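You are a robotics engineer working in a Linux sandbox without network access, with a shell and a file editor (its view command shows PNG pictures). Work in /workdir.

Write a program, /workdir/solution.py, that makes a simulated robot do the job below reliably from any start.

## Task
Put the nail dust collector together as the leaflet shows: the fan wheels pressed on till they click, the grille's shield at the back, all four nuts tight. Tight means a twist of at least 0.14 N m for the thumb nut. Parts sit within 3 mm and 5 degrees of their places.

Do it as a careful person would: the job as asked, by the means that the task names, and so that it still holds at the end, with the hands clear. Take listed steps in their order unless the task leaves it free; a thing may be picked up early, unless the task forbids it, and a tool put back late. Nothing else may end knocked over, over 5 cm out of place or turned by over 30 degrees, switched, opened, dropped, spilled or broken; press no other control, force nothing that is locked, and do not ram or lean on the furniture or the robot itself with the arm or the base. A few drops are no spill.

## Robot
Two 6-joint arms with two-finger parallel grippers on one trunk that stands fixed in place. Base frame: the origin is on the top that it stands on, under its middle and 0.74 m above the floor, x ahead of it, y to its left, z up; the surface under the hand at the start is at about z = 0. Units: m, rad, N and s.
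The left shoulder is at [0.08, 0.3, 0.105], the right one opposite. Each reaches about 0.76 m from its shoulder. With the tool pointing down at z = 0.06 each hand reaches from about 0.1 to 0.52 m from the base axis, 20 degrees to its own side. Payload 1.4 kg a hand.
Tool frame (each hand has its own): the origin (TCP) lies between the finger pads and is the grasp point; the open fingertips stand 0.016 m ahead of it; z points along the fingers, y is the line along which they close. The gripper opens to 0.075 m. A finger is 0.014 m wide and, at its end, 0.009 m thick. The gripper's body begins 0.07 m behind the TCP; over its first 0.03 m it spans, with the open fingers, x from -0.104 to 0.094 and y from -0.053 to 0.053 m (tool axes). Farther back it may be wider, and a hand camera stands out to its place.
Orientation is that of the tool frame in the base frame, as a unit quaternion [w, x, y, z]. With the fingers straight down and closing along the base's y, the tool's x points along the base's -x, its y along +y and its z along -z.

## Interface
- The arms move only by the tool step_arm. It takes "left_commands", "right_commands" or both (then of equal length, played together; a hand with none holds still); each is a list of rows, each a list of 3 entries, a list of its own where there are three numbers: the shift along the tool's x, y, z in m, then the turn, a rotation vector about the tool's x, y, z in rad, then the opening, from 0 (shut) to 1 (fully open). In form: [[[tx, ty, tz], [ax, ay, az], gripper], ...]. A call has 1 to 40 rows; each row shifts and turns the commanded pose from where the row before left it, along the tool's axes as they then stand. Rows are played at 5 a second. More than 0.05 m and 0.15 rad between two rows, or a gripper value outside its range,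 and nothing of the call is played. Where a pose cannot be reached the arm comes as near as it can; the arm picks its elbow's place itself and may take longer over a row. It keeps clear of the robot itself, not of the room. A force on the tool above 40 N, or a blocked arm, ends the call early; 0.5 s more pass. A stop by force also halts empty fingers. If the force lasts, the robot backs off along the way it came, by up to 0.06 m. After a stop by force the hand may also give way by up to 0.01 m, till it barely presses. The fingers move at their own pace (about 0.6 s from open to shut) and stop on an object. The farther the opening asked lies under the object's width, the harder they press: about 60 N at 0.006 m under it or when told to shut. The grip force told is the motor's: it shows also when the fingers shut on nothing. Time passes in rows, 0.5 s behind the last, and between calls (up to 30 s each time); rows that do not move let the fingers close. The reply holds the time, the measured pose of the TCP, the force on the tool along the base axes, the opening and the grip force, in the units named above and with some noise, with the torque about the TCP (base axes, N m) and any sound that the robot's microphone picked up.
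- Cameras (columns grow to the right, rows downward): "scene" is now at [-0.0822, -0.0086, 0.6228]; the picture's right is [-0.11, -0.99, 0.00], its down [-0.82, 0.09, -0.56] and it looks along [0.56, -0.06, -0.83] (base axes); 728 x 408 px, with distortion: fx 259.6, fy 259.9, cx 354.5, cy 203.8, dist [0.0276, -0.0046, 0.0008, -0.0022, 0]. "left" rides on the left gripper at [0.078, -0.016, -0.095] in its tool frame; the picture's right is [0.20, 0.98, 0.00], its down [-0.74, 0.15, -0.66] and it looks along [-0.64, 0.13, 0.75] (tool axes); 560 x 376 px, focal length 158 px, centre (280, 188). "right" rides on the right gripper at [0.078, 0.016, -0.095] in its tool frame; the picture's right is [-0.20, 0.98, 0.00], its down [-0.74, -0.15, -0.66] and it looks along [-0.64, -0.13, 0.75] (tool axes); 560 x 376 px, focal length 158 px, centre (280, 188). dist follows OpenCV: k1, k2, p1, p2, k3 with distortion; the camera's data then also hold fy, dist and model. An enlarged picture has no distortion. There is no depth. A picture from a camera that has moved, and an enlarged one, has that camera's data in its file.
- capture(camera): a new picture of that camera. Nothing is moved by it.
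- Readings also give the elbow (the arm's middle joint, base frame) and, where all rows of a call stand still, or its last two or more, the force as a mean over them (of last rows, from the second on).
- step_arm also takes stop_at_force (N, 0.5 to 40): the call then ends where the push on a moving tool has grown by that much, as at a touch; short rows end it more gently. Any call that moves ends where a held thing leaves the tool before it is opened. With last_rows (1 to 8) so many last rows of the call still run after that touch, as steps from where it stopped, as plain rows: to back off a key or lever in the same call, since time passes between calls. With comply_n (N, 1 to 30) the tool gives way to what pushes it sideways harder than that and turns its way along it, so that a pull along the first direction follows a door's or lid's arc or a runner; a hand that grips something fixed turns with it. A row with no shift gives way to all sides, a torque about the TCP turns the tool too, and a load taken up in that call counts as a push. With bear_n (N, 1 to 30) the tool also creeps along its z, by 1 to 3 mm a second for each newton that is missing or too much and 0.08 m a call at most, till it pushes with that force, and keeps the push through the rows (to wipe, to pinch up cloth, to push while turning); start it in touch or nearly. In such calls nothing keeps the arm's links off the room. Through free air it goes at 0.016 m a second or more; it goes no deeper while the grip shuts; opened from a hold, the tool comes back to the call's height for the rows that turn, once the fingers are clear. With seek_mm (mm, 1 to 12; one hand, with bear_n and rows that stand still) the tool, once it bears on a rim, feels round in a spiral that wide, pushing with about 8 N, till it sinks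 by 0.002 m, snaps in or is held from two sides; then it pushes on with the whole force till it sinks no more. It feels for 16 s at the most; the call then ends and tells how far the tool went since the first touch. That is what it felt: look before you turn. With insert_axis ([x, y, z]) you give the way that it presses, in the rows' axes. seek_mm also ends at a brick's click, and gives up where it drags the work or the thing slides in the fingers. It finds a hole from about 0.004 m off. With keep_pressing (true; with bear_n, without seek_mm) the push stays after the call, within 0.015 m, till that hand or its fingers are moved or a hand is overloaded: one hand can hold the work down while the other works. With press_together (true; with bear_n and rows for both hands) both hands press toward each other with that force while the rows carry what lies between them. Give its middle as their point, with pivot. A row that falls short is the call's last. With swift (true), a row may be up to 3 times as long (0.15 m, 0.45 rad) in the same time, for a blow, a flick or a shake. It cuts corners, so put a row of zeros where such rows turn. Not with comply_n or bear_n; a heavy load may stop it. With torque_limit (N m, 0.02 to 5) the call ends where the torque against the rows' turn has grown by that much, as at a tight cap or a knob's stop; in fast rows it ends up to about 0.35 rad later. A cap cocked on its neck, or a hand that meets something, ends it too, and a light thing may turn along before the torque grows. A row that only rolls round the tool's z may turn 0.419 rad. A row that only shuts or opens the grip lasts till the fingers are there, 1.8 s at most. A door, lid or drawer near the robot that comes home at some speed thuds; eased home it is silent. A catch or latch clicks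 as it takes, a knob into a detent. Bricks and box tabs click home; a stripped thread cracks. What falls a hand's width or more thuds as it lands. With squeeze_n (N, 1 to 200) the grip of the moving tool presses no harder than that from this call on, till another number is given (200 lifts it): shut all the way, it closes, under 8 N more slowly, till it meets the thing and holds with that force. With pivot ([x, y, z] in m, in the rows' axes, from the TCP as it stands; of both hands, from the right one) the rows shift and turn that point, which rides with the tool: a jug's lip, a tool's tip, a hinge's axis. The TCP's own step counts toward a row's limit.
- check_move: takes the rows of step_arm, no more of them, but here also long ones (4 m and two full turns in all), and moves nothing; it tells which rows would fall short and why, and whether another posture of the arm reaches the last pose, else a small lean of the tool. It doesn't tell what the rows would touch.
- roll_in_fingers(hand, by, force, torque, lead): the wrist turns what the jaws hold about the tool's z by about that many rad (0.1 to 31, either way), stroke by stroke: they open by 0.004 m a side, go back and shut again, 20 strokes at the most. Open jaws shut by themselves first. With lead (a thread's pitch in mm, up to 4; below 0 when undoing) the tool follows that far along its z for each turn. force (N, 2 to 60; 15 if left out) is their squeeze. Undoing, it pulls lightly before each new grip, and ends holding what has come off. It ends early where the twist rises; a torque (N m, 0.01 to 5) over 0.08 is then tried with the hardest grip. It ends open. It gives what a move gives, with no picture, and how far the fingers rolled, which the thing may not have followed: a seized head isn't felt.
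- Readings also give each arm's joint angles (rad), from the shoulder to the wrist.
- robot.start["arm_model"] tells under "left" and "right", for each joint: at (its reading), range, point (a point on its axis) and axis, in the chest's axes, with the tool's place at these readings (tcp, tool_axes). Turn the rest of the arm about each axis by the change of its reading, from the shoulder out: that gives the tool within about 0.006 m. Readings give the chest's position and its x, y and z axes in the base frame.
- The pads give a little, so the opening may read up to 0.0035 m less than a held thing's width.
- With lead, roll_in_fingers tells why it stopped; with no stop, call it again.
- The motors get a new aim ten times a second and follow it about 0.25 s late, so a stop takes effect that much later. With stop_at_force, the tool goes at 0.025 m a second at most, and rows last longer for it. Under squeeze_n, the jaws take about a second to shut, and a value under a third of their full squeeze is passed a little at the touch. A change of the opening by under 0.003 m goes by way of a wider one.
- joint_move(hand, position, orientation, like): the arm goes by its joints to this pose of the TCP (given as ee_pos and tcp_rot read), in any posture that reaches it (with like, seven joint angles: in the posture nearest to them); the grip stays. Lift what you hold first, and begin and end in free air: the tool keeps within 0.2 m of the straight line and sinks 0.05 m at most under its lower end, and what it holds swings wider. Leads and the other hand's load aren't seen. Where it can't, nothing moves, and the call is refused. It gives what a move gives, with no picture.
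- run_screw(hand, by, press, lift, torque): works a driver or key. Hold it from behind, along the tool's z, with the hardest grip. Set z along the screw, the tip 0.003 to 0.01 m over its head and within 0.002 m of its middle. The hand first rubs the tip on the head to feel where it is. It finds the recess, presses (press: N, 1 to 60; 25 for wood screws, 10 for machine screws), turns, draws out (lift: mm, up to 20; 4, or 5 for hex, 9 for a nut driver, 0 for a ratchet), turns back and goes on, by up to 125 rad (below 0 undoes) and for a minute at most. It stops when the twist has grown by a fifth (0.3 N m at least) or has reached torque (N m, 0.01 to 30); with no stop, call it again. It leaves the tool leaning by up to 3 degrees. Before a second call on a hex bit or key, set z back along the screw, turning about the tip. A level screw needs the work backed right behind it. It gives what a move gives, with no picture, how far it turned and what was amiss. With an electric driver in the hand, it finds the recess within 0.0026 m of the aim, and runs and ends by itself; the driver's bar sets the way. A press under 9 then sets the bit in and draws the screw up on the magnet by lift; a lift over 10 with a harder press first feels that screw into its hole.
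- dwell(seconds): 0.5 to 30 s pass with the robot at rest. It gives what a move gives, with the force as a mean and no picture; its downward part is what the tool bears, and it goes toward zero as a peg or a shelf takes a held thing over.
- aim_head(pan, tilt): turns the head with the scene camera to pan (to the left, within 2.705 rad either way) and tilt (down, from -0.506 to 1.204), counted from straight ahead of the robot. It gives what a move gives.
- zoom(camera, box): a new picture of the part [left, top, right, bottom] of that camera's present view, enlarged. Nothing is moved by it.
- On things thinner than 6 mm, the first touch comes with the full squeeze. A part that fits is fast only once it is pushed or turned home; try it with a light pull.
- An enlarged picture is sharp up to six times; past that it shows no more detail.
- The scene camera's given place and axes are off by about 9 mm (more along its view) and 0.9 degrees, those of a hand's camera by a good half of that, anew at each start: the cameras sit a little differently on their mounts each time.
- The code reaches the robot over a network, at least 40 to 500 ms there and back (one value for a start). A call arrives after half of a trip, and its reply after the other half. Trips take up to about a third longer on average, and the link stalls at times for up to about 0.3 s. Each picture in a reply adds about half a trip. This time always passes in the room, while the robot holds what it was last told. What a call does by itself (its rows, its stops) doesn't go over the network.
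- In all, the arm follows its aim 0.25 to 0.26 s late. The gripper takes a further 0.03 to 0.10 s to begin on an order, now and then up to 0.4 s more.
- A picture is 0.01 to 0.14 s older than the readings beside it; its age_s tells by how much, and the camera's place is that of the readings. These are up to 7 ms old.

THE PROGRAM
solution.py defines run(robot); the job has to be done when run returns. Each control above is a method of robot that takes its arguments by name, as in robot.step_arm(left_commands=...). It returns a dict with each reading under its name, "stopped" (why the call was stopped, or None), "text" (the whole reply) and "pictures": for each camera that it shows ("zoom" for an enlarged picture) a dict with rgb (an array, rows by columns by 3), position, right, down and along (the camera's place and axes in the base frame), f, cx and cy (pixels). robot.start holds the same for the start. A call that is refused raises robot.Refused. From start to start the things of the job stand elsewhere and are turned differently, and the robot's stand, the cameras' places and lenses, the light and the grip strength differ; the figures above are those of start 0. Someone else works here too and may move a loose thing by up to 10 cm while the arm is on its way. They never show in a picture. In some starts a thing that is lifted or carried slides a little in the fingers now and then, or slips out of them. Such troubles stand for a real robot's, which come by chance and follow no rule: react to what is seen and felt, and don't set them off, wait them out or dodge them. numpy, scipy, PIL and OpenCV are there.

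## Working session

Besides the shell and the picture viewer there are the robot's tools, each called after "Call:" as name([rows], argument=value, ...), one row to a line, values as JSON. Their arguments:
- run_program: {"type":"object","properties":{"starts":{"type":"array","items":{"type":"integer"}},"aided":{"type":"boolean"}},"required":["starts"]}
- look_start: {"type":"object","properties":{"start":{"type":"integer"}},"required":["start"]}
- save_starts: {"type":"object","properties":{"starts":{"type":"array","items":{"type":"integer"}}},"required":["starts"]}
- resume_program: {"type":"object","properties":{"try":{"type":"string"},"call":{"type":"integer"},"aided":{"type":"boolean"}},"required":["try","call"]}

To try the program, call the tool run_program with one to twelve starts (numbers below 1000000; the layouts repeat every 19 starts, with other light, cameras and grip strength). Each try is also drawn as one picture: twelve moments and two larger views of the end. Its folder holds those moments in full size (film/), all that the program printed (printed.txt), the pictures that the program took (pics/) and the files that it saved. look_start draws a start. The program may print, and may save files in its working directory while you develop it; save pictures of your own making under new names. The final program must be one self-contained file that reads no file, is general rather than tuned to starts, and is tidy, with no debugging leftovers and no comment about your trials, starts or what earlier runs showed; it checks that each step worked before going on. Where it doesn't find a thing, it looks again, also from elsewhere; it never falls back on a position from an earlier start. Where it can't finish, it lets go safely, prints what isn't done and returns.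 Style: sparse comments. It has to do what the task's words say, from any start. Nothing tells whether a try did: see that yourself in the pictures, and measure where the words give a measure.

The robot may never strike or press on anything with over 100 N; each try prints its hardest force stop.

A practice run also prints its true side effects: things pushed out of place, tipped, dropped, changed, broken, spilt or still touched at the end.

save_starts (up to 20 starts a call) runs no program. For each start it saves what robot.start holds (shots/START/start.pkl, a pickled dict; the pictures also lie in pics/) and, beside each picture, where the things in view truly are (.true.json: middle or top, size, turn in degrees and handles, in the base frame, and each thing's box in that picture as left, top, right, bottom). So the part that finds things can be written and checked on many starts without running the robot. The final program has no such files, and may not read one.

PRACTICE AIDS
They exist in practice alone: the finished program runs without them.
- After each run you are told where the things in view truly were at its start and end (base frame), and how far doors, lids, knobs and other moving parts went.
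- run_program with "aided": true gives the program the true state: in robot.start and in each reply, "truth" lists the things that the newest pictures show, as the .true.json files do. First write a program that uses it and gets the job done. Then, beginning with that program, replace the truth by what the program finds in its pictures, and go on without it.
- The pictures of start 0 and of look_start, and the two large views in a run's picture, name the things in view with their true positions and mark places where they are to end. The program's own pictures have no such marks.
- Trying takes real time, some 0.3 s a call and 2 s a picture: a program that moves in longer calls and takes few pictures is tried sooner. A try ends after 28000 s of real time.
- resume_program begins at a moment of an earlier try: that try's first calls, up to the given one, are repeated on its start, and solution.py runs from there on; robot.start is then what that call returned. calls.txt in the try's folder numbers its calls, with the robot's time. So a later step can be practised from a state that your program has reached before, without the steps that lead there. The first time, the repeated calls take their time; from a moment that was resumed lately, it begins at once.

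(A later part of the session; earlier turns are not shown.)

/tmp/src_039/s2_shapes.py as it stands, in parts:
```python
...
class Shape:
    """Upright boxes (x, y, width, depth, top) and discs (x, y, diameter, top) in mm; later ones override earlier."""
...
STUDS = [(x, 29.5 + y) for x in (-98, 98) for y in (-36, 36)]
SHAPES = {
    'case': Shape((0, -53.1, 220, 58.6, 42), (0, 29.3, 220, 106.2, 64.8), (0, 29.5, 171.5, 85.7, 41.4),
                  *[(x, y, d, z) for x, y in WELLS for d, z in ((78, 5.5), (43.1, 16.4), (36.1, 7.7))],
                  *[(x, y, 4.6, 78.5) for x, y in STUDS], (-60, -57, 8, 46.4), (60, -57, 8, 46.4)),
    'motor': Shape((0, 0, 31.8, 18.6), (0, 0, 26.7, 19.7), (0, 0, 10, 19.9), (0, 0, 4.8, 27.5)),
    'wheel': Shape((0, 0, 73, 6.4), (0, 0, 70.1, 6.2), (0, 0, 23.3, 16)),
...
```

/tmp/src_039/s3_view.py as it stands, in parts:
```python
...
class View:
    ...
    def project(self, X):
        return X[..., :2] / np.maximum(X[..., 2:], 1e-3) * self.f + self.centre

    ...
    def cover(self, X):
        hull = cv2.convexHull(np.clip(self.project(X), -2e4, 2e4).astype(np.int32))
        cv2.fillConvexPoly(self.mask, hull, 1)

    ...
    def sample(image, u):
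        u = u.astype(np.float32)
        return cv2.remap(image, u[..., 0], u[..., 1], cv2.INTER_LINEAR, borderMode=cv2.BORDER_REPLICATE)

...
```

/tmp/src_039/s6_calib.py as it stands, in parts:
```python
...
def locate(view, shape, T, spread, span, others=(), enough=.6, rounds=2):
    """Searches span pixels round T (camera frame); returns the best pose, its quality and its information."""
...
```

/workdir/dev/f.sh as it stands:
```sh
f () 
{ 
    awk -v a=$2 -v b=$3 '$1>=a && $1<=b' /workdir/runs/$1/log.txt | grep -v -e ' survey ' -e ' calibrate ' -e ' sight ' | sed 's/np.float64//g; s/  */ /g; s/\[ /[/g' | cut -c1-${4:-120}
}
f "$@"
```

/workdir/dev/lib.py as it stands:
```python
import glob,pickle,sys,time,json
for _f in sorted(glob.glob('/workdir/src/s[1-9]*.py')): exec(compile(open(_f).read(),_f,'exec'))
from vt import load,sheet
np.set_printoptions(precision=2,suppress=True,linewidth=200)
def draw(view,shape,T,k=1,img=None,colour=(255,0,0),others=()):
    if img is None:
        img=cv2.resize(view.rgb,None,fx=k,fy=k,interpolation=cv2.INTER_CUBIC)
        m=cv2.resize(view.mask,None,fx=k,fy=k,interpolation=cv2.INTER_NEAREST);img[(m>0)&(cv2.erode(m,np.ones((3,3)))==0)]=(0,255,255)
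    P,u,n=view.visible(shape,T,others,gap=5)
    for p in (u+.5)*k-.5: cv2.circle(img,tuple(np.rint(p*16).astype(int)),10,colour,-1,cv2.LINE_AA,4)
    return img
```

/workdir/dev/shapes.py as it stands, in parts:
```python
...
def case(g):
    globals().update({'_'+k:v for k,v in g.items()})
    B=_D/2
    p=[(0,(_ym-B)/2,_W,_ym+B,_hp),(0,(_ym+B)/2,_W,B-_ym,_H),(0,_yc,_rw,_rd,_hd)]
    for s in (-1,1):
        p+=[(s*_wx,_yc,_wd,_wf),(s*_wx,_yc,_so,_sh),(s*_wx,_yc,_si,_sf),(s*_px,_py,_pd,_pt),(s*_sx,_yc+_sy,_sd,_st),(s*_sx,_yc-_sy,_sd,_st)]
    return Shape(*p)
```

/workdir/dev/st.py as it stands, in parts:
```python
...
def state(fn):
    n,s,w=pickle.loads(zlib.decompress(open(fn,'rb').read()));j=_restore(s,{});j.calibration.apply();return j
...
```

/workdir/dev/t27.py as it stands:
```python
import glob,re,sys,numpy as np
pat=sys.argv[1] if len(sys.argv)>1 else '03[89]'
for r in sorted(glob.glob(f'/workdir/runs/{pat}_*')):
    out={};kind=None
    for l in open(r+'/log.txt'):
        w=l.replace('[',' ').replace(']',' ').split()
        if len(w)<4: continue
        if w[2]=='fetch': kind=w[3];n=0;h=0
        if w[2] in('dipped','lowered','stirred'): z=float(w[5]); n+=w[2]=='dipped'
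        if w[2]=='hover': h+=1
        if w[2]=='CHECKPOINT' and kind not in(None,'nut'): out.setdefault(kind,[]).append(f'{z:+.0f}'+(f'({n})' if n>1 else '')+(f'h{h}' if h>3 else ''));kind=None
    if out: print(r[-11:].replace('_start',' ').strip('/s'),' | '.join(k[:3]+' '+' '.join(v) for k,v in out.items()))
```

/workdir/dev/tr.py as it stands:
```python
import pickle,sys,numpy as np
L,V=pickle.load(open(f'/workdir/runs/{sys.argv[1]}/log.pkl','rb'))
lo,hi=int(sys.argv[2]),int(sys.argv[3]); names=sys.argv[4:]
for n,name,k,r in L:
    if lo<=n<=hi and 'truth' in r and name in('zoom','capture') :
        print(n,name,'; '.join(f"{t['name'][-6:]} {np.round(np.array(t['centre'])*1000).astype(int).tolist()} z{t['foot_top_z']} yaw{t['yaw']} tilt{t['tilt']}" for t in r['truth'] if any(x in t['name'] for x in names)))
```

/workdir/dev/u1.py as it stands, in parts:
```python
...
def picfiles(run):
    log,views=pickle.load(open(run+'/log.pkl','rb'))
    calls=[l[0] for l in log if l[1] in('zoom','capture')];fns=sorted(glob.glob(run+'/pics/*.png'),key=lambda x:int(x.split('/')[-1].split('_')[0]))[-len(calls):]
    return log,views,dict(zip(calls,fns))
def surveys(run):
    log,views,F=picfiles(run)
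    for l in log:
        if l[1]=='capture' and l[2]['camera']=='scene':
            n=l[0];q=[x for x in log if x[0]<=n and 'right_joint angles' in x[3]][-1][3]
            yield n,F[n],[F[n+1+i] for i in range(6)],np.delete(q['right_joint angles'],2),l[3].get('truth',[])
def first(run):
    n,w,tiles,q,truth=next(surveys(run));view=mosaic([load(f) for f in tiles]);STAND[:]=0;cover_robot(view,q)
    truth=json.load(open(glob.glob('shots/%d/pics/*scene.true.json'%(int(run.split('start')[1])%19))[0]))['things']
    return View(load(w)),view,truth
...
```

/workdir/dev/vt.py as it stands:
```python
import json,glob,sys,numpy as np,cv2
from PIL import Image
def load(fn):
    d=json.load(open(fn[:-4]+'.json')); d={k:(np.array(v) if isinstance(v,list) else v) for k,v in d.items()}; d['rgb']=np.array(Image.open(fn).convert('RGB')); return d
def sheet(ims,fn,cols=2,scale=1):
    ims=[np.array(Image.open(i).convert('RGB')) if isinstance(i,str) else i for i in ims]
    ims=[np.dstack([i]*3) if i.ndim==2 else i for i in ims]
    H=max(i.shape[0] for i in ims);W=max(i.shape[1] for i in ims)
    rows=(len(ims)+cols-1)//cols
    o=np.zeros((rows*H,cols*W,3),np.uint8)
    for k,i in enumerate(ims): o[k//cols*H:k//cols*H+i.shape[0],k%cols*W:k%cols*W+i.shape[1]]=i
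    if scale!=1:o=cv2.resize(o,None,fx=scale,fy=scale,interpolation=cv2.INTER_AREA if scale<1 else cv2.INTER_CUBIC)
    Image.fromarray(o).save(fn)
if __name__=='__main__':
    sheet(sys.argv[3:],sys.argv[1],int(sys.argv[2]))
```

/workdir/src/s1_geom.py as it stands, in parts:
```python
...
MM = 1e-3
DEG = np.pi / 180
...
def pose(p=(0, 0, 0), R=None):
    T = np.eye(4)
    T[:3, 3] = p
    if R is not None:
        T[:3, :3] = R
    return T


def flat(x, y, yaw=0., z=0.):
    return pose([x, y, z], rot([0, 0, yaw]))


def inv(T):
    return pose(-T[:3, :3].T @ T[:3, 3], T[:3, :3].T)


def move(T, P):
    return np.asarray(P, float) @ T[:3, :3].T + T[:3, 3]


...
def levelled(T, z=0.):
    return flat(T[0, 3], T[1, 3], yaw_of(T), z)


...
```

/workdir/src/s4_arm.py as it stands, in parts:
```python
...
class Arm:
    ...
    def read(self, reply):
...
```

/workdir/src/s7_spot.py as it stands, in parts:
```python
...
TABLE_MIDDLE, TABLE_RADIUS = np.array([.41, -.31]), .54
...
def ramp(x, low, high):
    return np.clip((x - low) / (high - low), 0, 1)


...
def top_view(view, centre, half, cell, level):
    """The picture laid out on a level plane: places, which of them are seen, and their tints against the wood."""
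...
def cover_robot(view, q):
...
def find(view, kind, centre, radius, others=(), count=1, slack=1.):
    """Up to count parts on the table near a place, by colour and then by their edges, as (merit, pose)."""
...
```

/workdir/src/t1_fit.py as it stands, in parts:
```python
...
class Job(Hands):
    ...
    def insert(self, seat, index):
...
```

```bash
cd /workdir && python3 - <<'EOF'
import sys
sys.path.insert(0,'/workdir/dev')
from vt import sheet
sheet(['runs/040_start29/o031.jpg','runs/040_start29/o035.jpg','runs/040_start36/o045.jpg','runs/040_start37/o011.jpg','runs/040_start41/o064.jpg','runs/040_start41/o066.jpg'],'view/a.png',3)
EOF
python3 dev/tr.py 040_start41 352 380 filter | cut -c1-170;python3 dev/tr.py 040_start37 120 140 nut | cut -c1-250 | head -3; python3 - <<'EOF'
import os,sys; os.chdir('/workdir'); sys.path.insert(0,'dev')
from st import *
for run,a,b in (('36',273,279),('37',121,127),('41',355,361),('41',377,384)):
  L,V=pickle.load(open(f'runs/040_start{run}/log.pkl','rb'))
  for n,name,k,r in L:
    if a<=n<=b and 'right_joint angles' in r: print(n,name,len(k.get('right_commands',[])),np.delete(r['right_joint angles'],2).round(3),r['right_ee_pos'],r['right_wrist_force'])
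    elif a<=n<=b and name=='check_move': print(n,r['text'][:200])
  print()
EOF
```

```text
352 zoom filter [593, -497, 11] z[0.0, 0.021] yaw135.0 tilt0; filter [687, -575, 11] z[0.0, 0.021] yaw94.0 tilt0
356 zoom filter [593, -497, 11] z[0.0, 0.021] yaw135.0 tilt0; filter [687, -575, 11] z[0.0, 0.021] yaw94.0 tilt0
362 zoom filter [578, -416, 11] z[0.0, 0.021] yaw137.0 tilt0; filter [687, -575, 11] z[0.0, 0.021] yaw94.0 tilt0
363 capture filter [578, -416, 11] z[0.0, 0.021] yaw137.0 tilt0; filter [687, -575, 11] z[0.0, 0.021] yaw94.0 tilt0
370 capture filter [578, -416, 11] z[0.0, 0.021] yaw137.0 tilt0; filter [687, -575, 11] z[0.0, 0.021] yaw94.0 tilt0
371 zoom filter [578, -416, 11] z[0.0, 0.021] yaw137.0 tilt0; filter [687, -575, 11] z[0.0, 0.021] yaw94.0 tilt0
372 zoom filter [578, -416, 11] z[0.0, 0.021] yaw137.0 tilt0; filter [687, -575, 11] z[0.0, 0.021] yaw94.0 tilt0
373 zoom filter [578, -416, 11] z[0.0, 0.021] yaw137.0 tilt0; filter [687, -575, 11] z[0.0, 0.021] yaw94.0 tilt0
374 zoom filter [578, -416, 11] z[0.0, 0.021] yaw137.0 tilt0; filter [687, -575, 11] z[0.0, 0.021] yaw94.0 tilt0
375 zoom filter [578, -416, 11] z[0.0, 0.021] yaw137.0 tilt0; filter [687, -575, 11] z[0.0, 0.021] yaw94.0 tilt0
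376 zoom filter [578, -416, 11] z[0.0, 0.021] yaw137.0 tilt0; filter [687, -575, 11] z[0.0, 0.021] yaw94.0 tilt0
122 zoom mb nut [435, -96, 8] z[0.0, 0.017] yaw-134.0 tilt0; mb nut [377, -140, 8] z[0.0, 0.017] yaw65.0 tilt0; mb nut [500, -461, 8] z[0.0, 0.017] yaw80.0 tilt0; mb nut [105, -63, 8] z[0.0, 0.017] yaw100.0 tilt0
136 capture mb nut [435, -96, 8] z[0.0, 0.017] yaw-134.0 tilt0; mb nut [377, -140, 8] z[0.0, 0.017] yaw65.0 tilt0; mb nut [500, -461, 8] z[0.0, 0.017] yaw80.0 tilt0; mb nut [41, -107, 8] z[0.0, 0.017] yaw104.0 tilt0
137 zoom mb nut [435, -96, 8] z[0.0, 0.017] yaw-134.0 tilt0; mb nut [377, -140, 8] z[0.0, 0.017] yaw65.0 tilt0; mb nut [500, -461, 8] z[0.0, 0.017] yaw80.0 tilt0; mb nut [41, -107, 8] z[0.0, 0.017] yaw104.0 tilt0
273 step_arm 2 [ 0.23 -0.55  2.41  1.17  1.66  0.42] [0.1778, -0.27, 0.0731] [2.6, 1.0, 1.0]
275 step_arm 2 [ 0.23 -0.64  2.54  0.99  1.69  0.44] [0.1904, -0.2705, 0.0505] [2.1, 4.3, 2.7]
276 step_arm 6 [ 0.21 -0.61  2.59  0.96  1.67  0.42] [0.1852, -0.272, 0.0354] [0.8, 1.3, 0.8]
277 step_arm 3 [ 0.21 -0.61  2.59  0.96  1.67  0.42] [0.1852, -0.272, 0.0353] [-1.0, 1.3, 1.6]
278 step_arm 1 [ 0.21 -0.61  2.59  0.95  1.67  0.42] [0.1849, -0.2724, 0.0347] [0.3, 1.5, 1.4]
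279 step_arm 2 [ 0.21 -0.69  2.59  0.95  1.67  0.42] [0.1906, -0.2709, 0.0442] [-1.6, 1.5, -0.6]

121 step_arm 2 [ 1.32 -0.03  1.88  1.13  1.49  0.51] [0.0923, -0.0356, 0.1184] [-0.5, -1.2, -0.3]
123 step_arm 4 [1.32 0.13 1.95 1.01 1.52 0.53] [0.0964, -0.0274, 0.0603] [0.1, 0.0, 1.6]
124 step_arm 6 [1.31 0.18 1.99 0.96 1.5  0.51] [0.0965, -0.0345, 0.0366] [-2.3, -1.0, 2.5]
125 step_arm 3 [1.31 0.24 2.   0.96 1.49 0.5 ] [0.0949, -0.04, 0.0217] [-1.9, -5.7, 1.5]
126 step_arm 1 [1.31 0.24 2.   0.96 1.49 0.5 ] [0.0947, -0.0395, 0.0217] [-0.7, -0.7, 1.6]
127 step_arm 2 [1.31 0.24 2.   0.96 1.49 0.49] [0.0946, -0.0396, 0.0216] [-1.2, 0.1, 1.7]

355 step_arm 2 [-0.27  0.9   0.74  1.14  1.57 -1.46] [0.5819, -0.4915, 0.0853] [1.3, -0.3, 1.9]
357 step_arm 6 [-0.27  0.92  0.87  1.01  1.57 -1.45] [0.5857, -0.4926, 0.0435] [-1.4, 1.1, 1.1]
358 step_arm 4 [-0.27  0.94  0.9   1.02  1.56 -1.45] [0.5769, -0.489, 0.024] [7.6, -1.3, 7.2]
359 step_arm 13 [-0.34  0.62  1.45  0.76  1.52 -1.53] [0.5097, -0.4974, 0.0246] [9.2, 0.5, 4.6]
360 step_arm 2 [-0.34  0.62  1.44  0.76  1.52 -1.53] [0.5143, -0.4967, 0.0284] [-9.3, 4.2, -1.7]
361 step_arm 4 [-0.34  0.61  1.29  0.94  1.52 -1.53] [0.5109, -0.4961, 0.0642] [-3.1, 0.8, -4.3]

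377 every row is in reach
378 step_arm 28 [-0.23  0.99  0.49  1.31  1.33 -1.03] [0.5869, -0.4212, 0.0912] [-0.3, 0.2, -1.8]
379 step_arm 2 [-0.24  1.    0.46  1.29  1.33 -1.03] [0.595, -0.4292, 0.098] [-12.3, 4.7, -5.8]
380 joint_move 0 [-0.24  1.01  0.44  1.29  1.33 -1.03] [0.5989, -0.4296, 0.0996] [8.2, -1.7, 1.7]
381 every row is in reach
382 step_arm 1 [-0.23  1.03  0.48  1.32  1.33 -1.03] [0.5868, -0.4233, 0.0763] [12.5, -3.6, 1.5]
383 step_arm 2 [-0.24  1.02  0.47  1.31  1.33 -1.03] [0.5891, -0.4271, 0.0845] [7.5, -1.9, 1.3]
384 joint_move 0 [-0.24  1.03  0.47  1.31  1.33 -1.03] [0.5904, -0.4268, 0.0799] [8.9, -2.5, 1.9]
```

View /workdir/view/a.png

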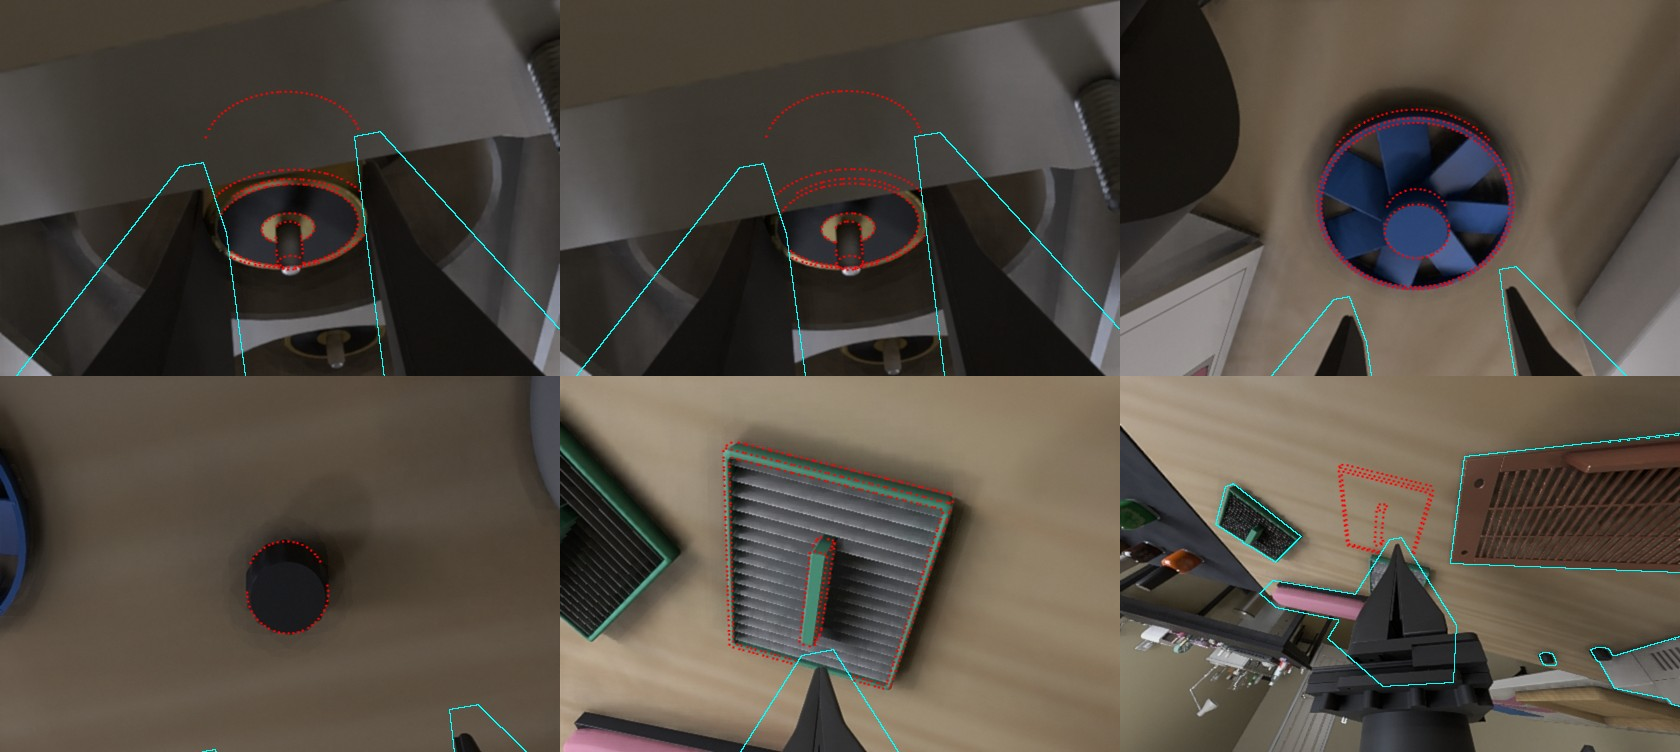

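```bash
cd /workdir && cp -r src /tmp/src_040 && cat dev/ed.py && diff /tmp/src_039/t1_fit.py src/t1_fit.py | grep -n -A22 "left = max" | head -40; cat > dev/u2.py <<'EOF'
import os,sys,re; os.chdir('/workdir'); sys.path.insert(0,'dev')
from u1 import *
CLOSED=Shape((0, -53.1, 220, 58.6, 42), (0, 29.4, 220.6, 106.8, 64.8), (0, 29.4, 220, 106, 67.8), (0, 29.5, 172, 86, 67.5), (0, 78.3, 100, 3.2, 92.8),
   *[(x, y, 4.6, 78.5) for x, y in STUDS], (-60, -57, 8, 46.4), (60, -57, 8, 46.4))
def getview(F,views,k):
    _,n,T,f,c,seen,gap,mount=[v for v in views if v[0]==k][0]
    v=View(load(F[max(c for c in F if c<=n)]));v.T=T
    for side in (-1, 1):
        v.cover(move(inv(mount), np.array([(x, side * (gap / MM / 2 + y), z) for z, xs, ys in ((18, (-9, 9), (0, 5)), (-20, (-45, 14), (0, 10)), (-66, (-70, 17), (0, 27))) for x in xs for y in ys]) * MM))
    return v,seen,n
if __name__=='__main__':
  rng=np.random.default_rng(0)
  for run in sys.argv[1:]:
    log,views,F=picfiles(run);lines=open(run+'/log.txt').read().split('\n')
    states={int(x.split('state')[1][:-2]):x for x in glob.glob(run+'/state*')};groups={}
    for l in lines:
        m=re.match(r'(\d+) \S+ measure grille (\S+) .*#(\d+)',l)
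        if not m: continue
        n,k=int(m[1]),int(m[3]);c=max([s for s in states if s<n],default=None)
        if c is None: continue
        j=state(states[c])
        if ('grille',0) not in j.seated: continue
        v,seen,_=getview(F,views,k)
        tr=[t for t in [x for x in log if x[0]<=n and 'truth' in x[3]][-1][3]['truth'] if t['name'].endswith('case')]
        prior=j.case.T@flat(*rng.normal(size=2)*.002,rng.normal()*.005)
        nuts=[(SHAPES['nut'],inv(v.T)@prior@pose([x*MM,y*MM,.069])) for x,y in STUDS]
        S=inv(v.T)@prior;a=.002
        T,q,info=locate(v,CLOSED,S,[a,a,.0035,.009,.009,a*4],np.clip(2*a*v.f/S[2,3],5,70),nuts)
        idx=min(sum(kk[0]=='nut' for kk in j.seated),3);stud=pose([*np.array(STUDS[idx])*MM,.0678])
        new=(inv(j.case.T@stud)@v.T@T@stud)[:3,3]/MM;old=(inv(j.case.T@stud)@v.T@seen@inv(j.seated['grille',0].seat)@stud)[:3,3]/MM
        groups.setdefault(c,[]).append(np.r_[q,new,old,tr[0]['centre'][:2] if tr else [0,0]])
    for c,g in groups.items():
        g=np.array(g);print(run[9:],c,len(g),'q',g[:,0].min().round(2),np.median(g[:,0]).round(2),'new med',np.median(g[:,1:4],0).round(1),'dev',np.abs(g[:,1:4]-np.median(g[:,1:4],0)).max(0).round(1),'old',np.median(g[:,4:7],0).round(1),np.abs(g[:,4:7]-np.median(g[:,4:7],0)).max(0).round(1),'moved',(np.ptp(g[:,7:],axis=0)/MM).round(),flush=True)
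EOF
(python3 dev/u2.py runs/040_start{34,35,36,37} > /tmp/o1.txt &  python3 dev/u2.py runs/040_start{38,41,42,44} > /tmp/o2.txt; wait); cat /tmp/o1.txt /tmp/o2.txt | sed 's/  */ /g'
```

```text
import glob
def sub(fn,a,b,cnt=1):
    fn=glob.glob(f'/workdir/src/{fn}*.py')[0];s=open(fn).read();assert a in s,(fn,a);open(fn,'w').write(s.replace(a,b,cnt))
def between(fn,a,b,new):
    fn=glob.glob(f'/workdir/src/{fn}*.py')[0];s=open(fn).read();i=s.index(a);j=s.index(b,i+1) if b else len(s);open(fn,'w').write(s[:i]+new+s[j:])
start34 478 13 q 0.61 0.69 new med [ 0.1 -1.3 1.9] dev [1.7 0.7 0.7] old [-0.2 -1.2 2.4] [0.7 0.6 1. ] moved [0. 0.]
start34 607 13 q 0.61 0.65 new med [-1. 0.2 1.6] dev [1.6 1.1 3.1] old [-1.2 -0.2 1.8] [2.2 1.5 1.7] moved [1. 0.]
start34 726 13 q 0.61 0.69 new med [-0.2 2.9 4.9] dev [2.3 1.4 0.9] old [-0.6 2.5 5.4] [1.6 0.8 3.2] moved [1. 1.]
start34 848 9 q 0.63 0.72 new med [-1.7 -3. 6.2] dev [1.4 1.2 1.5] old [-11.6 -4. 5. ] [14.6 1.8 10.9] moved [0. 0.]
start35 506 13 q 0.61 0.65 new med [ 0.5 -0.8 1.1] dev [1.5 0.6 1.1] old [ 0.7 -0.8 1.4] [1.9 0.4 0.8] moved [0. 1.]
start35 644 13 q 0.64 0.67 new med [-0.2 -0.1 1.1] dev [0.9 1. 1.5] old [ 0.2 -0.4 0.9] [2.5 0.3 1.5] moved [0. 0.]
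start35 766 13 q 0.6 0.69 new med [-2.1 0. 2.9] dev [0.7 2.1 1.5] old [-2.2 -0.5 3.3] [0.6 1.5 1.3] moved [0. 0.]
start35 890 9 q 0.6 0.68 new med [-0.3 -1. 4.7] dev [1.5 0.8 1.8] old [-11.2 -1.9 3.4] [23.1 0.7 1.9] moved [0. 1.]
start36 549 13 q 0.6 0.69 new med [ 0.7 -0.8 2.2] dev [1.4 0.6 0.6] old [ 1.1 -1.1 2.4] [1.5 1.1 1.7] moved [1. 0.]
start36 670 13 q 0.61 0.64 new med [1.4 0.9 2. ] dev [1.5 1.8 0.9] old [4. 2. 4.5] [5.8 2.5 2.6] moved [2. 0.]
start36 791 13 q 0.6 0.64 new med [-2.1 -2.8 0.2] dev [0.7 1.1 1.3] old [-1.6 -3.2 0.9] [0.8 0.4 0.9] moved [0. 0.]
start36 912 13 q 0.7 0.72 new med [-0.1 -0.2 -0.1] dev [0.6 1.2 1.5] old [-0. -0.5 0. ] [0.7 1.3 1.6] moved [0. 1.]
start36 1027 6 q 0.39 0.58 new med [1. 0.3 1.6] dev [0.2 0.5 0.7] old [1.1 0. 1.2] [0.2 0.8 1. ] moved [0. 0.]
start37 639 13 q 0.66 0.69 new med [0.9 1.6 1.8] dev [0.6 1.1 0.5] old [0.6 1.7 2.1] [0.6 0.9 0.5] moved [0. 1.]
start37 845 13 q 0.65 0.69 new med [-0.3 0.4 0.5] dev [1.1 0.3 1.4] old [-0.6 0.5 1. ] [0.6 0.3 0.4] moved [1. 0.]
start37 968 13 q 0.61 0.66 new med [-1.7 1.1 5.2] dev [1.2 1.6 1.3] old [-2.7 0.4 5.2] [1. 0.9 2.3] moved [1. 0.]
start37 1092 43 q 0.39 0.64 new med [ 0.9 -2. 6.1] dev [7.9 4. 6.1] old [-0.2 -3. 5. ] [17.7 6.9 13.2] moved [0. 4.]
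start37 1537 18 q 0.46 0.56 new med [-1.7 3.8 4.6] dev [1.2 1.9 2.6] old [-2. 3.6 4.7] [0.7 1. 1.1] moved [0. 0.]
start38 573 13 q 0.62 0.66 new med [-0.9 -0.6 -0.6] dev [1.7 0.6 0.3] old [-1.4 -0.5 0.2] [1.7 0.5 0.5] moved [0. 1.]
start38 693 15 q 0.43 0.63 new med [0.1 4.3 0.8] dev [3.8 8.7 3.7] old [ 2. 12.1 -3.1] [ 2.8 12.3 3. ] moved [4. 6.]
start38 834 13 q 0.32 0.36 new med [ 0.5 -1.9 -4.1] dev [13.9 10.2 9.7] old [ -2.8 -12.4 1.9] [1.4 0.9 2.8] moved [0. 1.]
start38 976 13 q 0.61 0.65 new med [ 0.2 -1.7 2.1] dev [2.3 1.3 2.2] old [-0.2 -2.2 2.6] [0.6 1.1 0.7] moved [0. 1.]
start38 1123 14 q 0.5 0.54 new med [-0.3 1. 1. ] dev [0.7 0.6 0.6] old [-0.6 0.5 1.1] [0.8 0.9 1.1] moved [0. 0.]
start41 539 13 q 0.6 0.68 new med [1.3 2.2 1. ] dev [0.2 1.1 0.6] old [1.4 2.1 0.4] [0.8 1. 1.6] moved [1. 0.]
start41 663 12 q 0.6 0.64 new med [-1.3 0.3 0.5] dev [1.4 0.4 2.7] old [-1. 0.2 0.1] [2. 1.2 5.7] moved [0. 0.]
start41 786 24 q 0.62 0.71 new med [ 0.7 -0.4 2.9] dev [1. 3.1 1.5] old [ 0.4 -0.8 2.4] [1. 3. 1.] moved [0. 1.]
start41 977 33 q 0.49 0.56 new med [-1.7 -2.1 0.7] dev [3.3 1.1 1.2] old [0.5 0.1 2.1] [1.2 1.2 1.2] moved [0. 1.]
start41 1232 6 q 0.57 0.6 new med [ 0.2 -0. 1.3] dev [0.2 1.1 0.5] old [0.2 0.7 0.8] [0.5 1.4 0.1] moved [0. 0.]
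start42 494 15 q 0.62 0.66 new med [ 0.7 -0.7 -1. ] dev [1.7 0.8 0.6] old [ 0.8 -0.6 -0.7] [1.8 0.6 1.1] moved [0. 0.]
start42 627 13 q 0.61 0.65 new med [-0.9 0.6 -0.8] dev [1. 0.9 1.1] old [-1.3 -0.5 -0.9] [1.7 0.6 0.6] moved [0. 1.]
start42 752 13 q 0.6 0.65 new med [-0.2 0.9 0.1] dev [2. 1.5 1.4] old [-0.9 0.5 0.8] [0.7 1.1 1.1] moved [1. 1.]
start42 876 13 q 0.6 0.63 new med [1.3 0.4 1.1] dev [2.4 1. 2. ] old [1.1 0.2 0.7] [6.8 1.2 1.2] moved [0. 1.]
start42 1014 6 q 0.35 0.55 new med [-0. 0.1 0.4] dev [1.2 1.2 2.2] old [-0.1 0.1 0.7] [1.6 0.6 1.3] moved [0. 0.]
start44 542 13 q 0.66 0.74 new med [0.5 1.8 0.9] dev [0.8 2.3 0.5] old [1.3 1.7 0.8] [1.4 2.5 0.6] moved [0. 2.]
start44 669 13 q 0.61 0.72 new med [-0.5 -0.8 0.8] dev [1.1 1.4 0.9] old [-1. -0.8 0.7] [1.3 1.5 1.1] moved [1. 0.]
start44 790 13 q 0.6 0.67 new med [-1.8 0.3 2.8] dev [1.1 1.2 2.2] old [-1.6 -0.1 2.3] [0.7 1.1 0.5] moved [0. 1.]
start44 918 13 q 0.6 0.67 new med [-0.5 0. 3.2] dev [0.7 1.6 2.5] old [-0.3 0.1 3. ] [0.7 0.5 0.9] moved [0. 0.]
start44 1045 6 q 0.41 0.58 new med [-1. 0.3 3.2] dev [0.8 2. 2.4] old [-1. 0.7 2.9] [0.9 0.6 0.7] moved [0. 0.]
```

```bash
cd /workdir && bash dev/f.sh 040_start37 1092 1230 120 | grep -v -e settled | head -60; bash dev/f.sh 040_start38 693 760 120 | head -30
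```

```text
1092 1824s CHECKPOINT 11 
1092 1824s fetch nut [435.7 -97.2] [(2.0), (2.0), (2.1)] 
1096 1833s measure nut 0.72 [0.2 1.7 3.7 0.6 -0.5 0.3] #185
1101 1840s at grasp nut 0.4 [-0.7 -0.8 -1.8 -0.1 -0.3 -0.3] [0.4 -0.7 -0.1 0.1 0.5 0.4] 
1102 1842s grip 20.3 55.9 [0.5 -0. 0.2 -0. 0.3 -0. ] 
1104 1843s held 1 0.71 [0. -0.4 0.4 0.1 0.1 0.1] #186
1104 1843s turn 2.0 
1109 1850s measure grille 0.68 [-0.4 -0.1 3.6 -0.9 -1.1 -0.5] #187
1110 1850s held 0.4 0.67 [-0.3 -0.1 0.4 0. 0.1 -0. ] #188
1110 1850s stud 0.21 [0.2 0.8] #189
1113 1856s dipped [-0.2 -0.6 12.7 -0. 0.3 0.2] [-1.2, -3.6, 5.7] 
1114 1860s stirred [-0.3 -0.4 12.9 -0.3 0.9 0.2] [-1.4, 0.8, 6.2] 
1121 1872s dipped [-0. 0.4 11.1 -0. 0.4 0.1] [-1.8, -4.6, 4.6] 
1122 1877s stirred [-1.7 -0.8 5.6 -0.5 1.6 0. ] [-0.1, 0.1, 2.3] 
1123 1878s lowered [-1.1 -0.4 5.6 -0. 0.4 0. ] [1.1, 6.3, 6.6] 
1132 1888s measure grille 0.62 [-3.7 -0.7 -11.1 0.1 -2.5 0.3] #190
1137 1898s stroke 1.6 False 21.1 [3.5 -2.2] [5.3 1.2 -1.3 -0.2 0.7 -0.6] 
1142 1904s measure grille 0.71 [0.5 2.5 5. 0.1 -1.6 0. ] #191
1147 1914s stroke 3.2 False 20.8 [-4.4 -0.3] [-1.5 -0.6 3.5 0.7 -0.3 -0.3] 
1152 1920s measure grille 0.7 [-3.9 0.7 5.8 0.5 -1.3 -0.3] #192
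1157 1930s stroke 4.9 False 20.6 [1.4 -1.3] [1.7 0.8 2.1 0.4 0. -0.3] 
1162 1936s measure grille 0.71 [-1.3 -0.9 5.9 0.2 -1.3 0. ] #193
1165 1943s stroke 6.5 False 20.7 [0.1 0.3] [0.5 0.6 0.4 0.2 -0.1 -0.3] 
1170 1948s measure grille 0.69 [-5.4 0. 5.9 0.4 -1.2 -0.1] #194
1174 1958s stroke 8.1 False 21.0 [3. -2.4] [4.8 3.3 -0.2 -0.5 1. -0.5] 
1179 1963s measure grille 0.63 [-3.5 -1.3 3.3 -0.7 -0.9 -0.3] #195
1183 1972s stroke 9.8 False 20.7 [2.4 0.1] [9.3 5.1 0.8 -0.6 1.9 -0.6] 
1188 1978s measure grille 0.62 [-7.1 -0.3 2.2 -1.4 -1.1 0.1] #196
1191 1984s stroke 9.8 False 15.5 [5.6 -2.9] [2.2 4.5 -0.3 -0.8 0.3 -0.2] 
1195 1988s measure grille 0.69 [0.4 3.4 6. 0.4 -1.4 0.1] #197
1198 1995s STOPPED step_arm stopped in row 1 (right hand): the held thing left the tool; the commanded pose is now the m
1198 1995s stroke 9.8 False 0.0 [-2.4 -0.6] [5.9 3.8 -0.7 -0.9 1.8 0.2] 
1203 2001s measure grille 0.62 [0.4 -2.3 2.7 -1.2 -1.1 -0.3] #198
1207 2010s stroke 11.4 False 20.5 [-0.4 3.1] [11.4 7.7 -0.2 -1.6 2.6 -0.4] 
1212 2016s measure grille 0.64 [-3.9 -0.2 1.4 -1.7 -1.4 0.2] #199
1216 2024s stroke 11.4 False 16.7 [2.9 -0.8] [1.9 4.4 -0. -1.3 0. 0.5] 
1219 2026s measure grille 0.72 [-0.7 4.7 6.4 0.3 -1.3 0.1] #200
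1220 2026s TROUBLE the fingers miss the nut 
693 1140s CHECKPOINT 9 
693 1140s fetch nut [202.4 45.7] [(2.0), (2.0), (2.1)] 
697 1146s measure nut 0.65 [-1.1 -1.1 6.1 0.3 -0.3 -0. ] #120
701 1153s at grasp nut 0.5 [1. 0.5 2.7 -0. 0.5 -0. ] [0.3 -0.7 -0.4 0.3 0.3 0.5] 
702 1154s grip 20.2 60.0 [0.9 0. 2.7 -0. 0.5 -0. ] 
704 1155s held 1 0.63 [-1.2 -0.5 1.5 0.1 0.7 0. ] #121
704 1155s turn 2.0 
709 1163s measure grille 0.67 [-0.5 0.5 0.5 0.4 -0.5 0.4] #122
710 1163s held 0.4 0.6 [-0.9 -0.3 1. -0.5 1.8 -0.1] #123
710 1163s stud 0.24 [-0.8 -0.9] #124
712 1168s settled 0.4 
713 1170s dipped [-0.4 -0.1 4.9 -1.2 0.5 -0.2] [0.7, 2.9, 3.3] 
714 1172s lowered [-0.5 0.2 4.9 -0.4 0.2 -0.1] [6.2, 2.5, 6.5] 
722 1183s measure grille 0.77 [-0.1 2.3 -5.5 -0.3 0.6 -0.3] #125
726 1198s stroke 3.8 False 21.0 [-2.4 -1.5] [2.3 1.5 0.1 -0.6 0.5 0. ] 
730 1205s measure grille 0.64 [2.9 6.7 -4.4 0.1 0.4 0.1] #126
734 1219s stroke 7.5 False 20.9 [-6.3 -1.7] [1.7 5.2 0.8 -1.3 -0. 0.3] 
738 1226s measure grille 0.64 [1.6 0.6 -3. 0.2 -0.5 0. ] #127
741 1238s stroke 11.2 False 21.0 [-1.2 0.5] [1.5 6.2 -0.9 -1.4 0.4 0.3] 
745 1245s measure grille 0.71 [-2.1 -2.6 -5. 0.3 0.7 -0.4] #128
749 1259s stroke 15.0 False 20.9 [2.1 -0.1] [1.4 3.9 -0.3 -0.9 0.2 -0.1] 
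753 1266s measure grille 0.63 [0.1 3.4 -2.1 0.9 0.1 0. ] #129
758 1281s stroke 18.8 False 20.5 [-2.6 -2.6] [3.9 4.7 1.6 -0.9 0.6 -0.2] 
```

```bash
cd /workdir && python3 dev/t27.py 040 | cut -c1-230; python3 dev/t27.py 039 | cut -c1-230; for s in 36 37 38 41 42 44; do awk '/CHECKPOINT 12/{f=1} f' runs/040_start$s/log.txt | grep -E "measure case|dipped|seated rest" | tail -8 | sed 's/  */ /g' | cut -c1-90; echo; done
```

```text
040 29 mot +3 +4 | whe -0 +1 | gua +0 | fil +1 +2
040 31 mot +4 +2 | whe -0 -2
040 34 mot +4 -2 | whe -0 +0 | gua +0 | fil +0 +2 | gri +0
040 35 mot -2 +0 | whe -0 -1 | gua +0 | fil -1 +2 | gri +0
040 36 mot -2 -2 | whe -0 -1 | gua +0 | fil +1 -2 | gri +0 | res -0
040 37 mot -2 +3 | whe -1 -0 | gua +1h4 | fil -1 +3 | gri +1 | res +1(3)h12
040 38 mot -2 +2 | whe -0 -0 | gua +0 | fil -2 +5 | gri +1 | res +1(3)h8
040 39 mot -2
040 41 mot +3 +3 | whe -1 -0 | gua +0 | fil +1 -0 | gri +1 | res +0
040 42 mot -2 -2h4 | whe -1 -1 | gua -0 | fil -1 +1 | gri +1 | res +2
040 44 mot -2 -1 | whe -0 -0 | gua -0 | fil -0 +2 | gri +0h4 | res -1
039 10 mot -2 -2 | whe -0 -0h4 | gua +0 | fil +2
039 11 mot -2 +3 | whe -0 +0 | gua +1 | fil +2 +4 | gri -0 | res -0h4
039 12 mot -2
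039 13 mot -1 +1 | whe -0 -2 | gua -0 | fil +1 +1 | gri +1 | res +1(6)h20
039 14 mot -2 -1 | whe -0 -0 | gua -0 | fil -2 +1 | gri +1 | res +2h4
039 15 mot -2 +4 | whe -0 +1 | gua +1h5 | fil +0 +1 | gri +1
039 16 mot -2 +2 | whe -1 -0 | gua +1 | fil -1 +1 | gri +1 | res +1
039 18 mot -1 +4 | whe -0 -0 | gua +0 | fil -2 +4h4 | gri +1
039 2 mot -2 +2 | whe -0 -1 | gua -1 | fil +1 -1 | gri +2 | res -0
039 22 mot +3 -2 | whe -0 -0 | gua +2 | fil +3 -2 | gri +1 | res +2
039 25 mot -2 -2 | whe -1 -1 | gua -0 | fil +1 +1 | gri +0
1047 2253s measure case 0.76 [-0.1 1.2 2.2 0.6 0.2 0.2] #173
1078 2318s dipped [-0. -1.5 0.2 -1.7 -0.1 0. ] [-4.3, -3.3, -1.3] 
1084 2324s seated rest 0.67 [-1.4 -1.5 5.9 1. 0.6 -0.1] 

1555 2629s measure case 0.68 [ 0. 0.6 2.3 0.2 -0. 0. ] #239
1607 2714s dipped [ 0.3 -0.6 7.3 -0.1 -0.1 0.3] [-3.4, -3.3, 2.2] 
1628 2750s dipped [ 0. -1.3 7.2 -0.4 0.1 0.3] [-1.7, -1.4, 2.4] 
1659 2799s dipped [-1. -1.8 1.9 -1.2 0.4 0.1] [-3.0, -2.7, 0.2] 
1665 2804s seated rest 0.83 [-0.5 0. 4. 0.8 -0.9 -0.2] 

1140 2131s measure case 0.69 [ 0.2 1.6 1.5 1. -0.2 -0. ] #181
1166 2179s dipped [ 0.4 -0.6 7.8 -0. -0.1 -0.3] [-2.1, -0.3, 3.3] 
1190 2223s dipped [-0.5 -0.8 7.2 0.1 -0.2 0.4] [-3.7, -1.0, 2.9] 
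1221 2276s dipped [-1.2 -2.9 2. -1.2 0.2 -0. ] [-2.0, -1.2, 1.6] 
1227 2282s seated rest 0.86 [-0.9 -0.4 -0.6 -0.1 -1. -0.3] 

1253 2155s measure case 0.68 [-0.2 -0. 2.8 0.2 -0. -0.1] #207
1280 2199s dipped [-0.4 -1.1 1.1 -0.9 0.2 0.3] [-2.8, -1.6, 0.4] 
1286 2204s seated rest 0.85 [ 0.1 0.9 4. 1.2 -1.4 -0.2] 

1031 2088s measure case 0.69 [-0. -0.5 2. -0.1 0. -0.1] #186
1058 2134s dipped [-0.3 0.7 2.5 0.5 -0.4 0.2] [-5.6, -2.9, -0.4] 
1064 2140s seated rest 0.72 [ 0.2 0.9 3. 0.9 -2. -0.5] 

1076 2049s measure case 0.7 [-0.2 0.8 2.5 0.5 -0. -0.4] #178
1110 2109s dipped [ 0.4 -0.3 0.9 0.6 -0.4 0.4] [-1.1, -1.3, -0.4] 
1116 2114s seated rest 0.8 [ 0.4 -0.4 3.3 1.6 -1.6 0.1] 
```

```bash
cd /workdir && cat > dev/u3.py <<'EOF'
import os,sys; os.chdir('/workdir'); sys.path.insert(0,'dev')
from u1 import *
D=[]
for run in sorted(glob.glob('runs/03[89]_*')+glob.glob('runs/040_*')):
    board,view,truth=first(run);given=view.T.copy()
    found=find(view,'case',TABLE_MIDDLE,.45,slack=6)
    if not found: print(run,'no case');continue
    T=found[0][1];E=inv(given)@levelled(T)@inv(T)@given
    log=pickle.load(open(run+'/log.pkl','rb'))[0]
    tc=[t for t in truth if t['name'].endswith('case')][0];tl=[t for t in truth if 'leaflet' in t['name']][0]
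    D.append((run,next(surveys(run))[1],E,levelled(T),flat(*tc['centre'][:2],tc['yaw']*DEG),flat(*tl['centre'][:2],tl['yaw']*DEG),next(surveys(run))[3]))
pickle.dump(D,open('dev/leaf.pkl','wb'))
EOF
time python3 dev/u3.py; cat > /tmp/a.py <<'EOF'
import os,sys; os.chdir('/workdir'); sys.path.insert(0,'dev')
from u1 import *
D=pickle.load(open('dev/leaf.pkl','rb'));ims=[]
for run,fn,E,T,tc,tl,q in D[::7]:
    for f,qq in ((run+'/pics/000_scene.png',np.array([0,.445,1.307,1.414,1.562,0])),(fn,q)):
        v=View(load(f));v.T=v.T@E;cover_robot(v,qq)
        xy,known,w,y,d=top_view(v,(.25,-.2),40,.005,0.)
        warm,yellow,light=np.moveaxis(v.tints,2,0)
        u=v.project(move(inv(v.T),np.dstack([xy,0*xy[...,0]])));t=v.sample(v.tints,u)[known];wood=np.median(t,0)
        pale=ramp(wood[0]+wood[1]-warm-yellow,.08,.2)*ramp(light-wood[2],-.9,-.5)
        im=np.hstack([v.rgb[:260,330:600],np.dstack([pale*255,pale*255*(1-v.mask),pale*255])[:260,330:600].astype(np.uint8)]);ims.append(im)
sheet(ims,2)
EOF
python3 /tmp/a.py
```

```text
Traceback (most recent call last):
  File "/workdir/dev/u3.py", line 5, in <module>
    board,view,truth=first(run);given=view.T.copy()
                     ~~~~~^^^^^
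  File "/workdir/dev/u1.py", line 14, in first
    n,w,tiles,q,truth=next(surveys(run));view=mosaic([load(f) for f in tiles]);STAND[:]=0;cover_robot(view,q)
                      ~~~~^^^^^^^^^^^^^^
  File "/workdir/dev/u1.py", line 12, in surveys
    yield n,F[n],[F[n+1+i] for i in range(6)],np.delete(q['right_joint angles'],2),l[3].get('truth',[])
            ~^^^
KeyError: 3

real	0m0.546s
user	0m0.555s
sys	0m0.079s
Traceback (most recent call last):
  File "/tmp/a.py", line 3, in <module>
    D=pickle.load(open('dev/leaf.pkl','rb'));ims=[]
                  ~~~~^^^^^^^^^^^^^^^^^^^^^
FileNotFoundError: [Errno 2] No such file or directory: 'dev/leaf.pkl'
```

View /workdir/view/a.png

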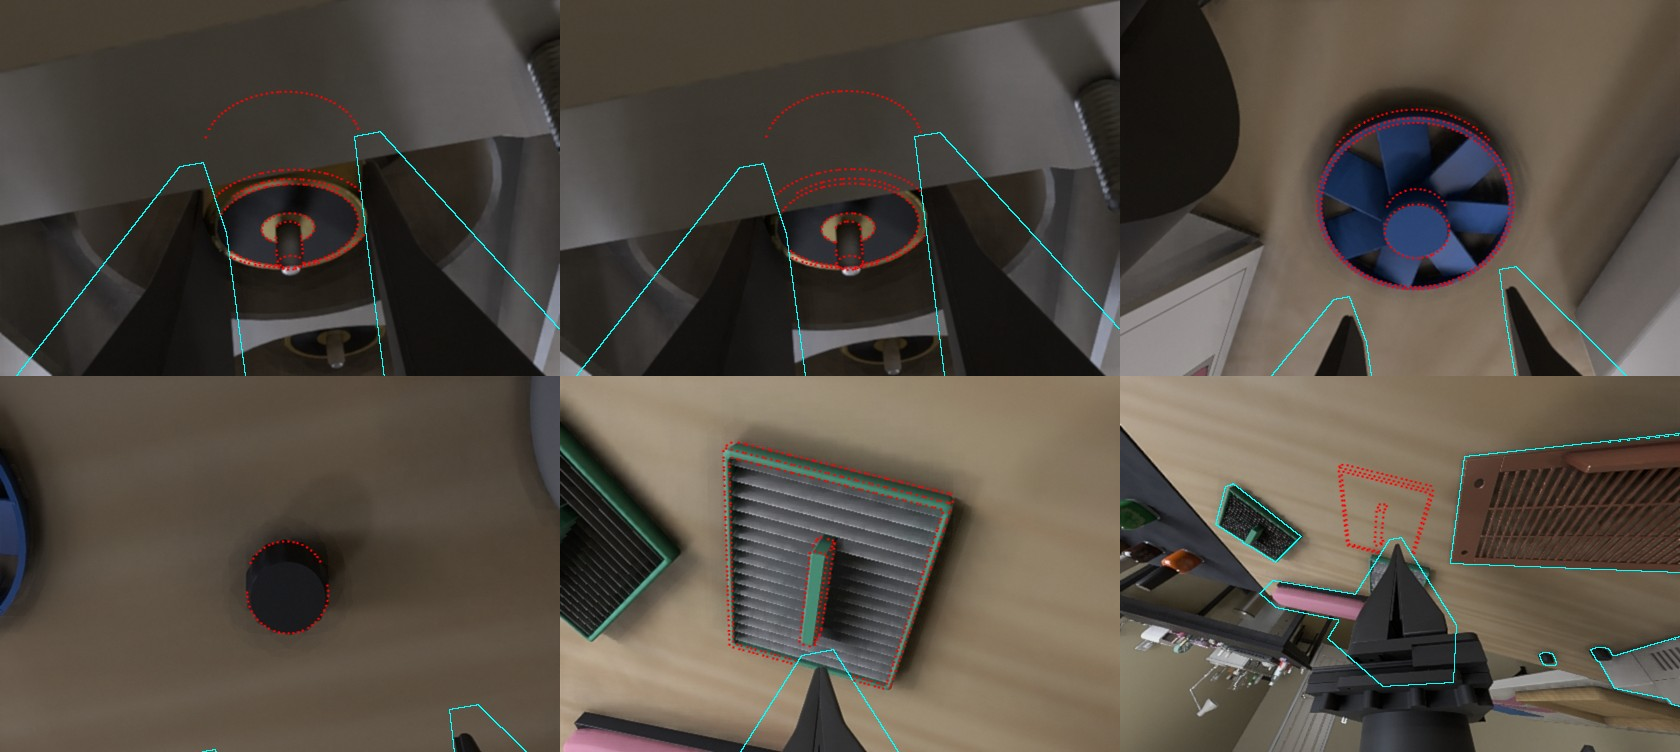

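```bash
cd /workdir && for r in runs/03[89]_* runs/040_*; do echo -n "$r:$(ls $r/pics/*.png 2>/dev/null| wc -l) "; done; echo; df -h /workdir | tail -1; ls runs/038_start0/pics | head -14; ls runs/038_start0/pics | tail -3; python3 - <<'EOF'
import pickle
for r in ('038_start0','040_start38','040_start37'):
    log,views=pickle.load(open(f'/workdir/runs/{r}/log.pkl','rb'));c=[l[0] for l in log if l[1] in('zoom','capture')];print(len(c),c[:12],c[-3:])
EOF
ls runs/040_start37/pics | tail -3
```

```text
runs/038_start0:0 runs/038_start1:0 runs/038_start10:0 runs/038_start13:0 runs/038_start16:0 runs/038_start3:0 runs/038_start4:0 runs/038_start5:0 runs/038_start6:0 runs/038_start7:0 runs/038_start8:0 runs/038_start9:0 runs/039_start10:196 runs/039_start11:226 runs/039_start12:115 runs/039_start13:243 runs/039_start14:239 runs/039_start15:246 runs/039_start16:280 runs/039_start17:45 runs/039_start18:279 runs/039_start2:243 runs/039_start22:325 runs/039_start25:420 runs/040_start29:195 runs/040_start31:208 runs/040_start34:295 runs/040_start35:232 runs/040_start36:213 runs/040_start37:330 runs/040_start38:235 runs/040_start39:136 runs/040_start40:10 runs/040_start41:253 runs/040_start42:212 runs/040_start44:212 
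/dev/vda        252G  3.8G   78G   5% /
247 [3, 4, 5, 6, 7, 8, 9, 13, 17, 21, 25, 29] [1255, 1261, 1262]
232 [3, 4, 5, 6, 7, 8, 9, 14, 19, 24, 29, 34] [1220, 1226, 1227]
327 [3, 4, 5, 6, 7, 8, 9, 14, 19, 24, 29, 34] [1658, 1664, 1665]
990_zoom.png
997_zoom.json
997_zoom.pngls: cannot access 'runs/038_start0/pics': No such file or directory
ls: cannot access 'runs/038_start0/pics': No such file or directory
```

```bash
cd /workdir && mkdir -p keep && cp -al runs/039_* runs/040_* keep/ && sed -i "s#glob.glob('runs/03\[89\]_\*')+glob.glob('runs/040_\*')#glob.glob('keep/0*')#" dev/u3.py && time python3 dev/u3.py; sed -i 's/D\[::7\]/D[::5]/' /tmp/a.py; python3 /tmp/a.py && echo ok
```

```text
ok
real	1m9.739s
user	1m5.033s
sys	0m4.538s
```

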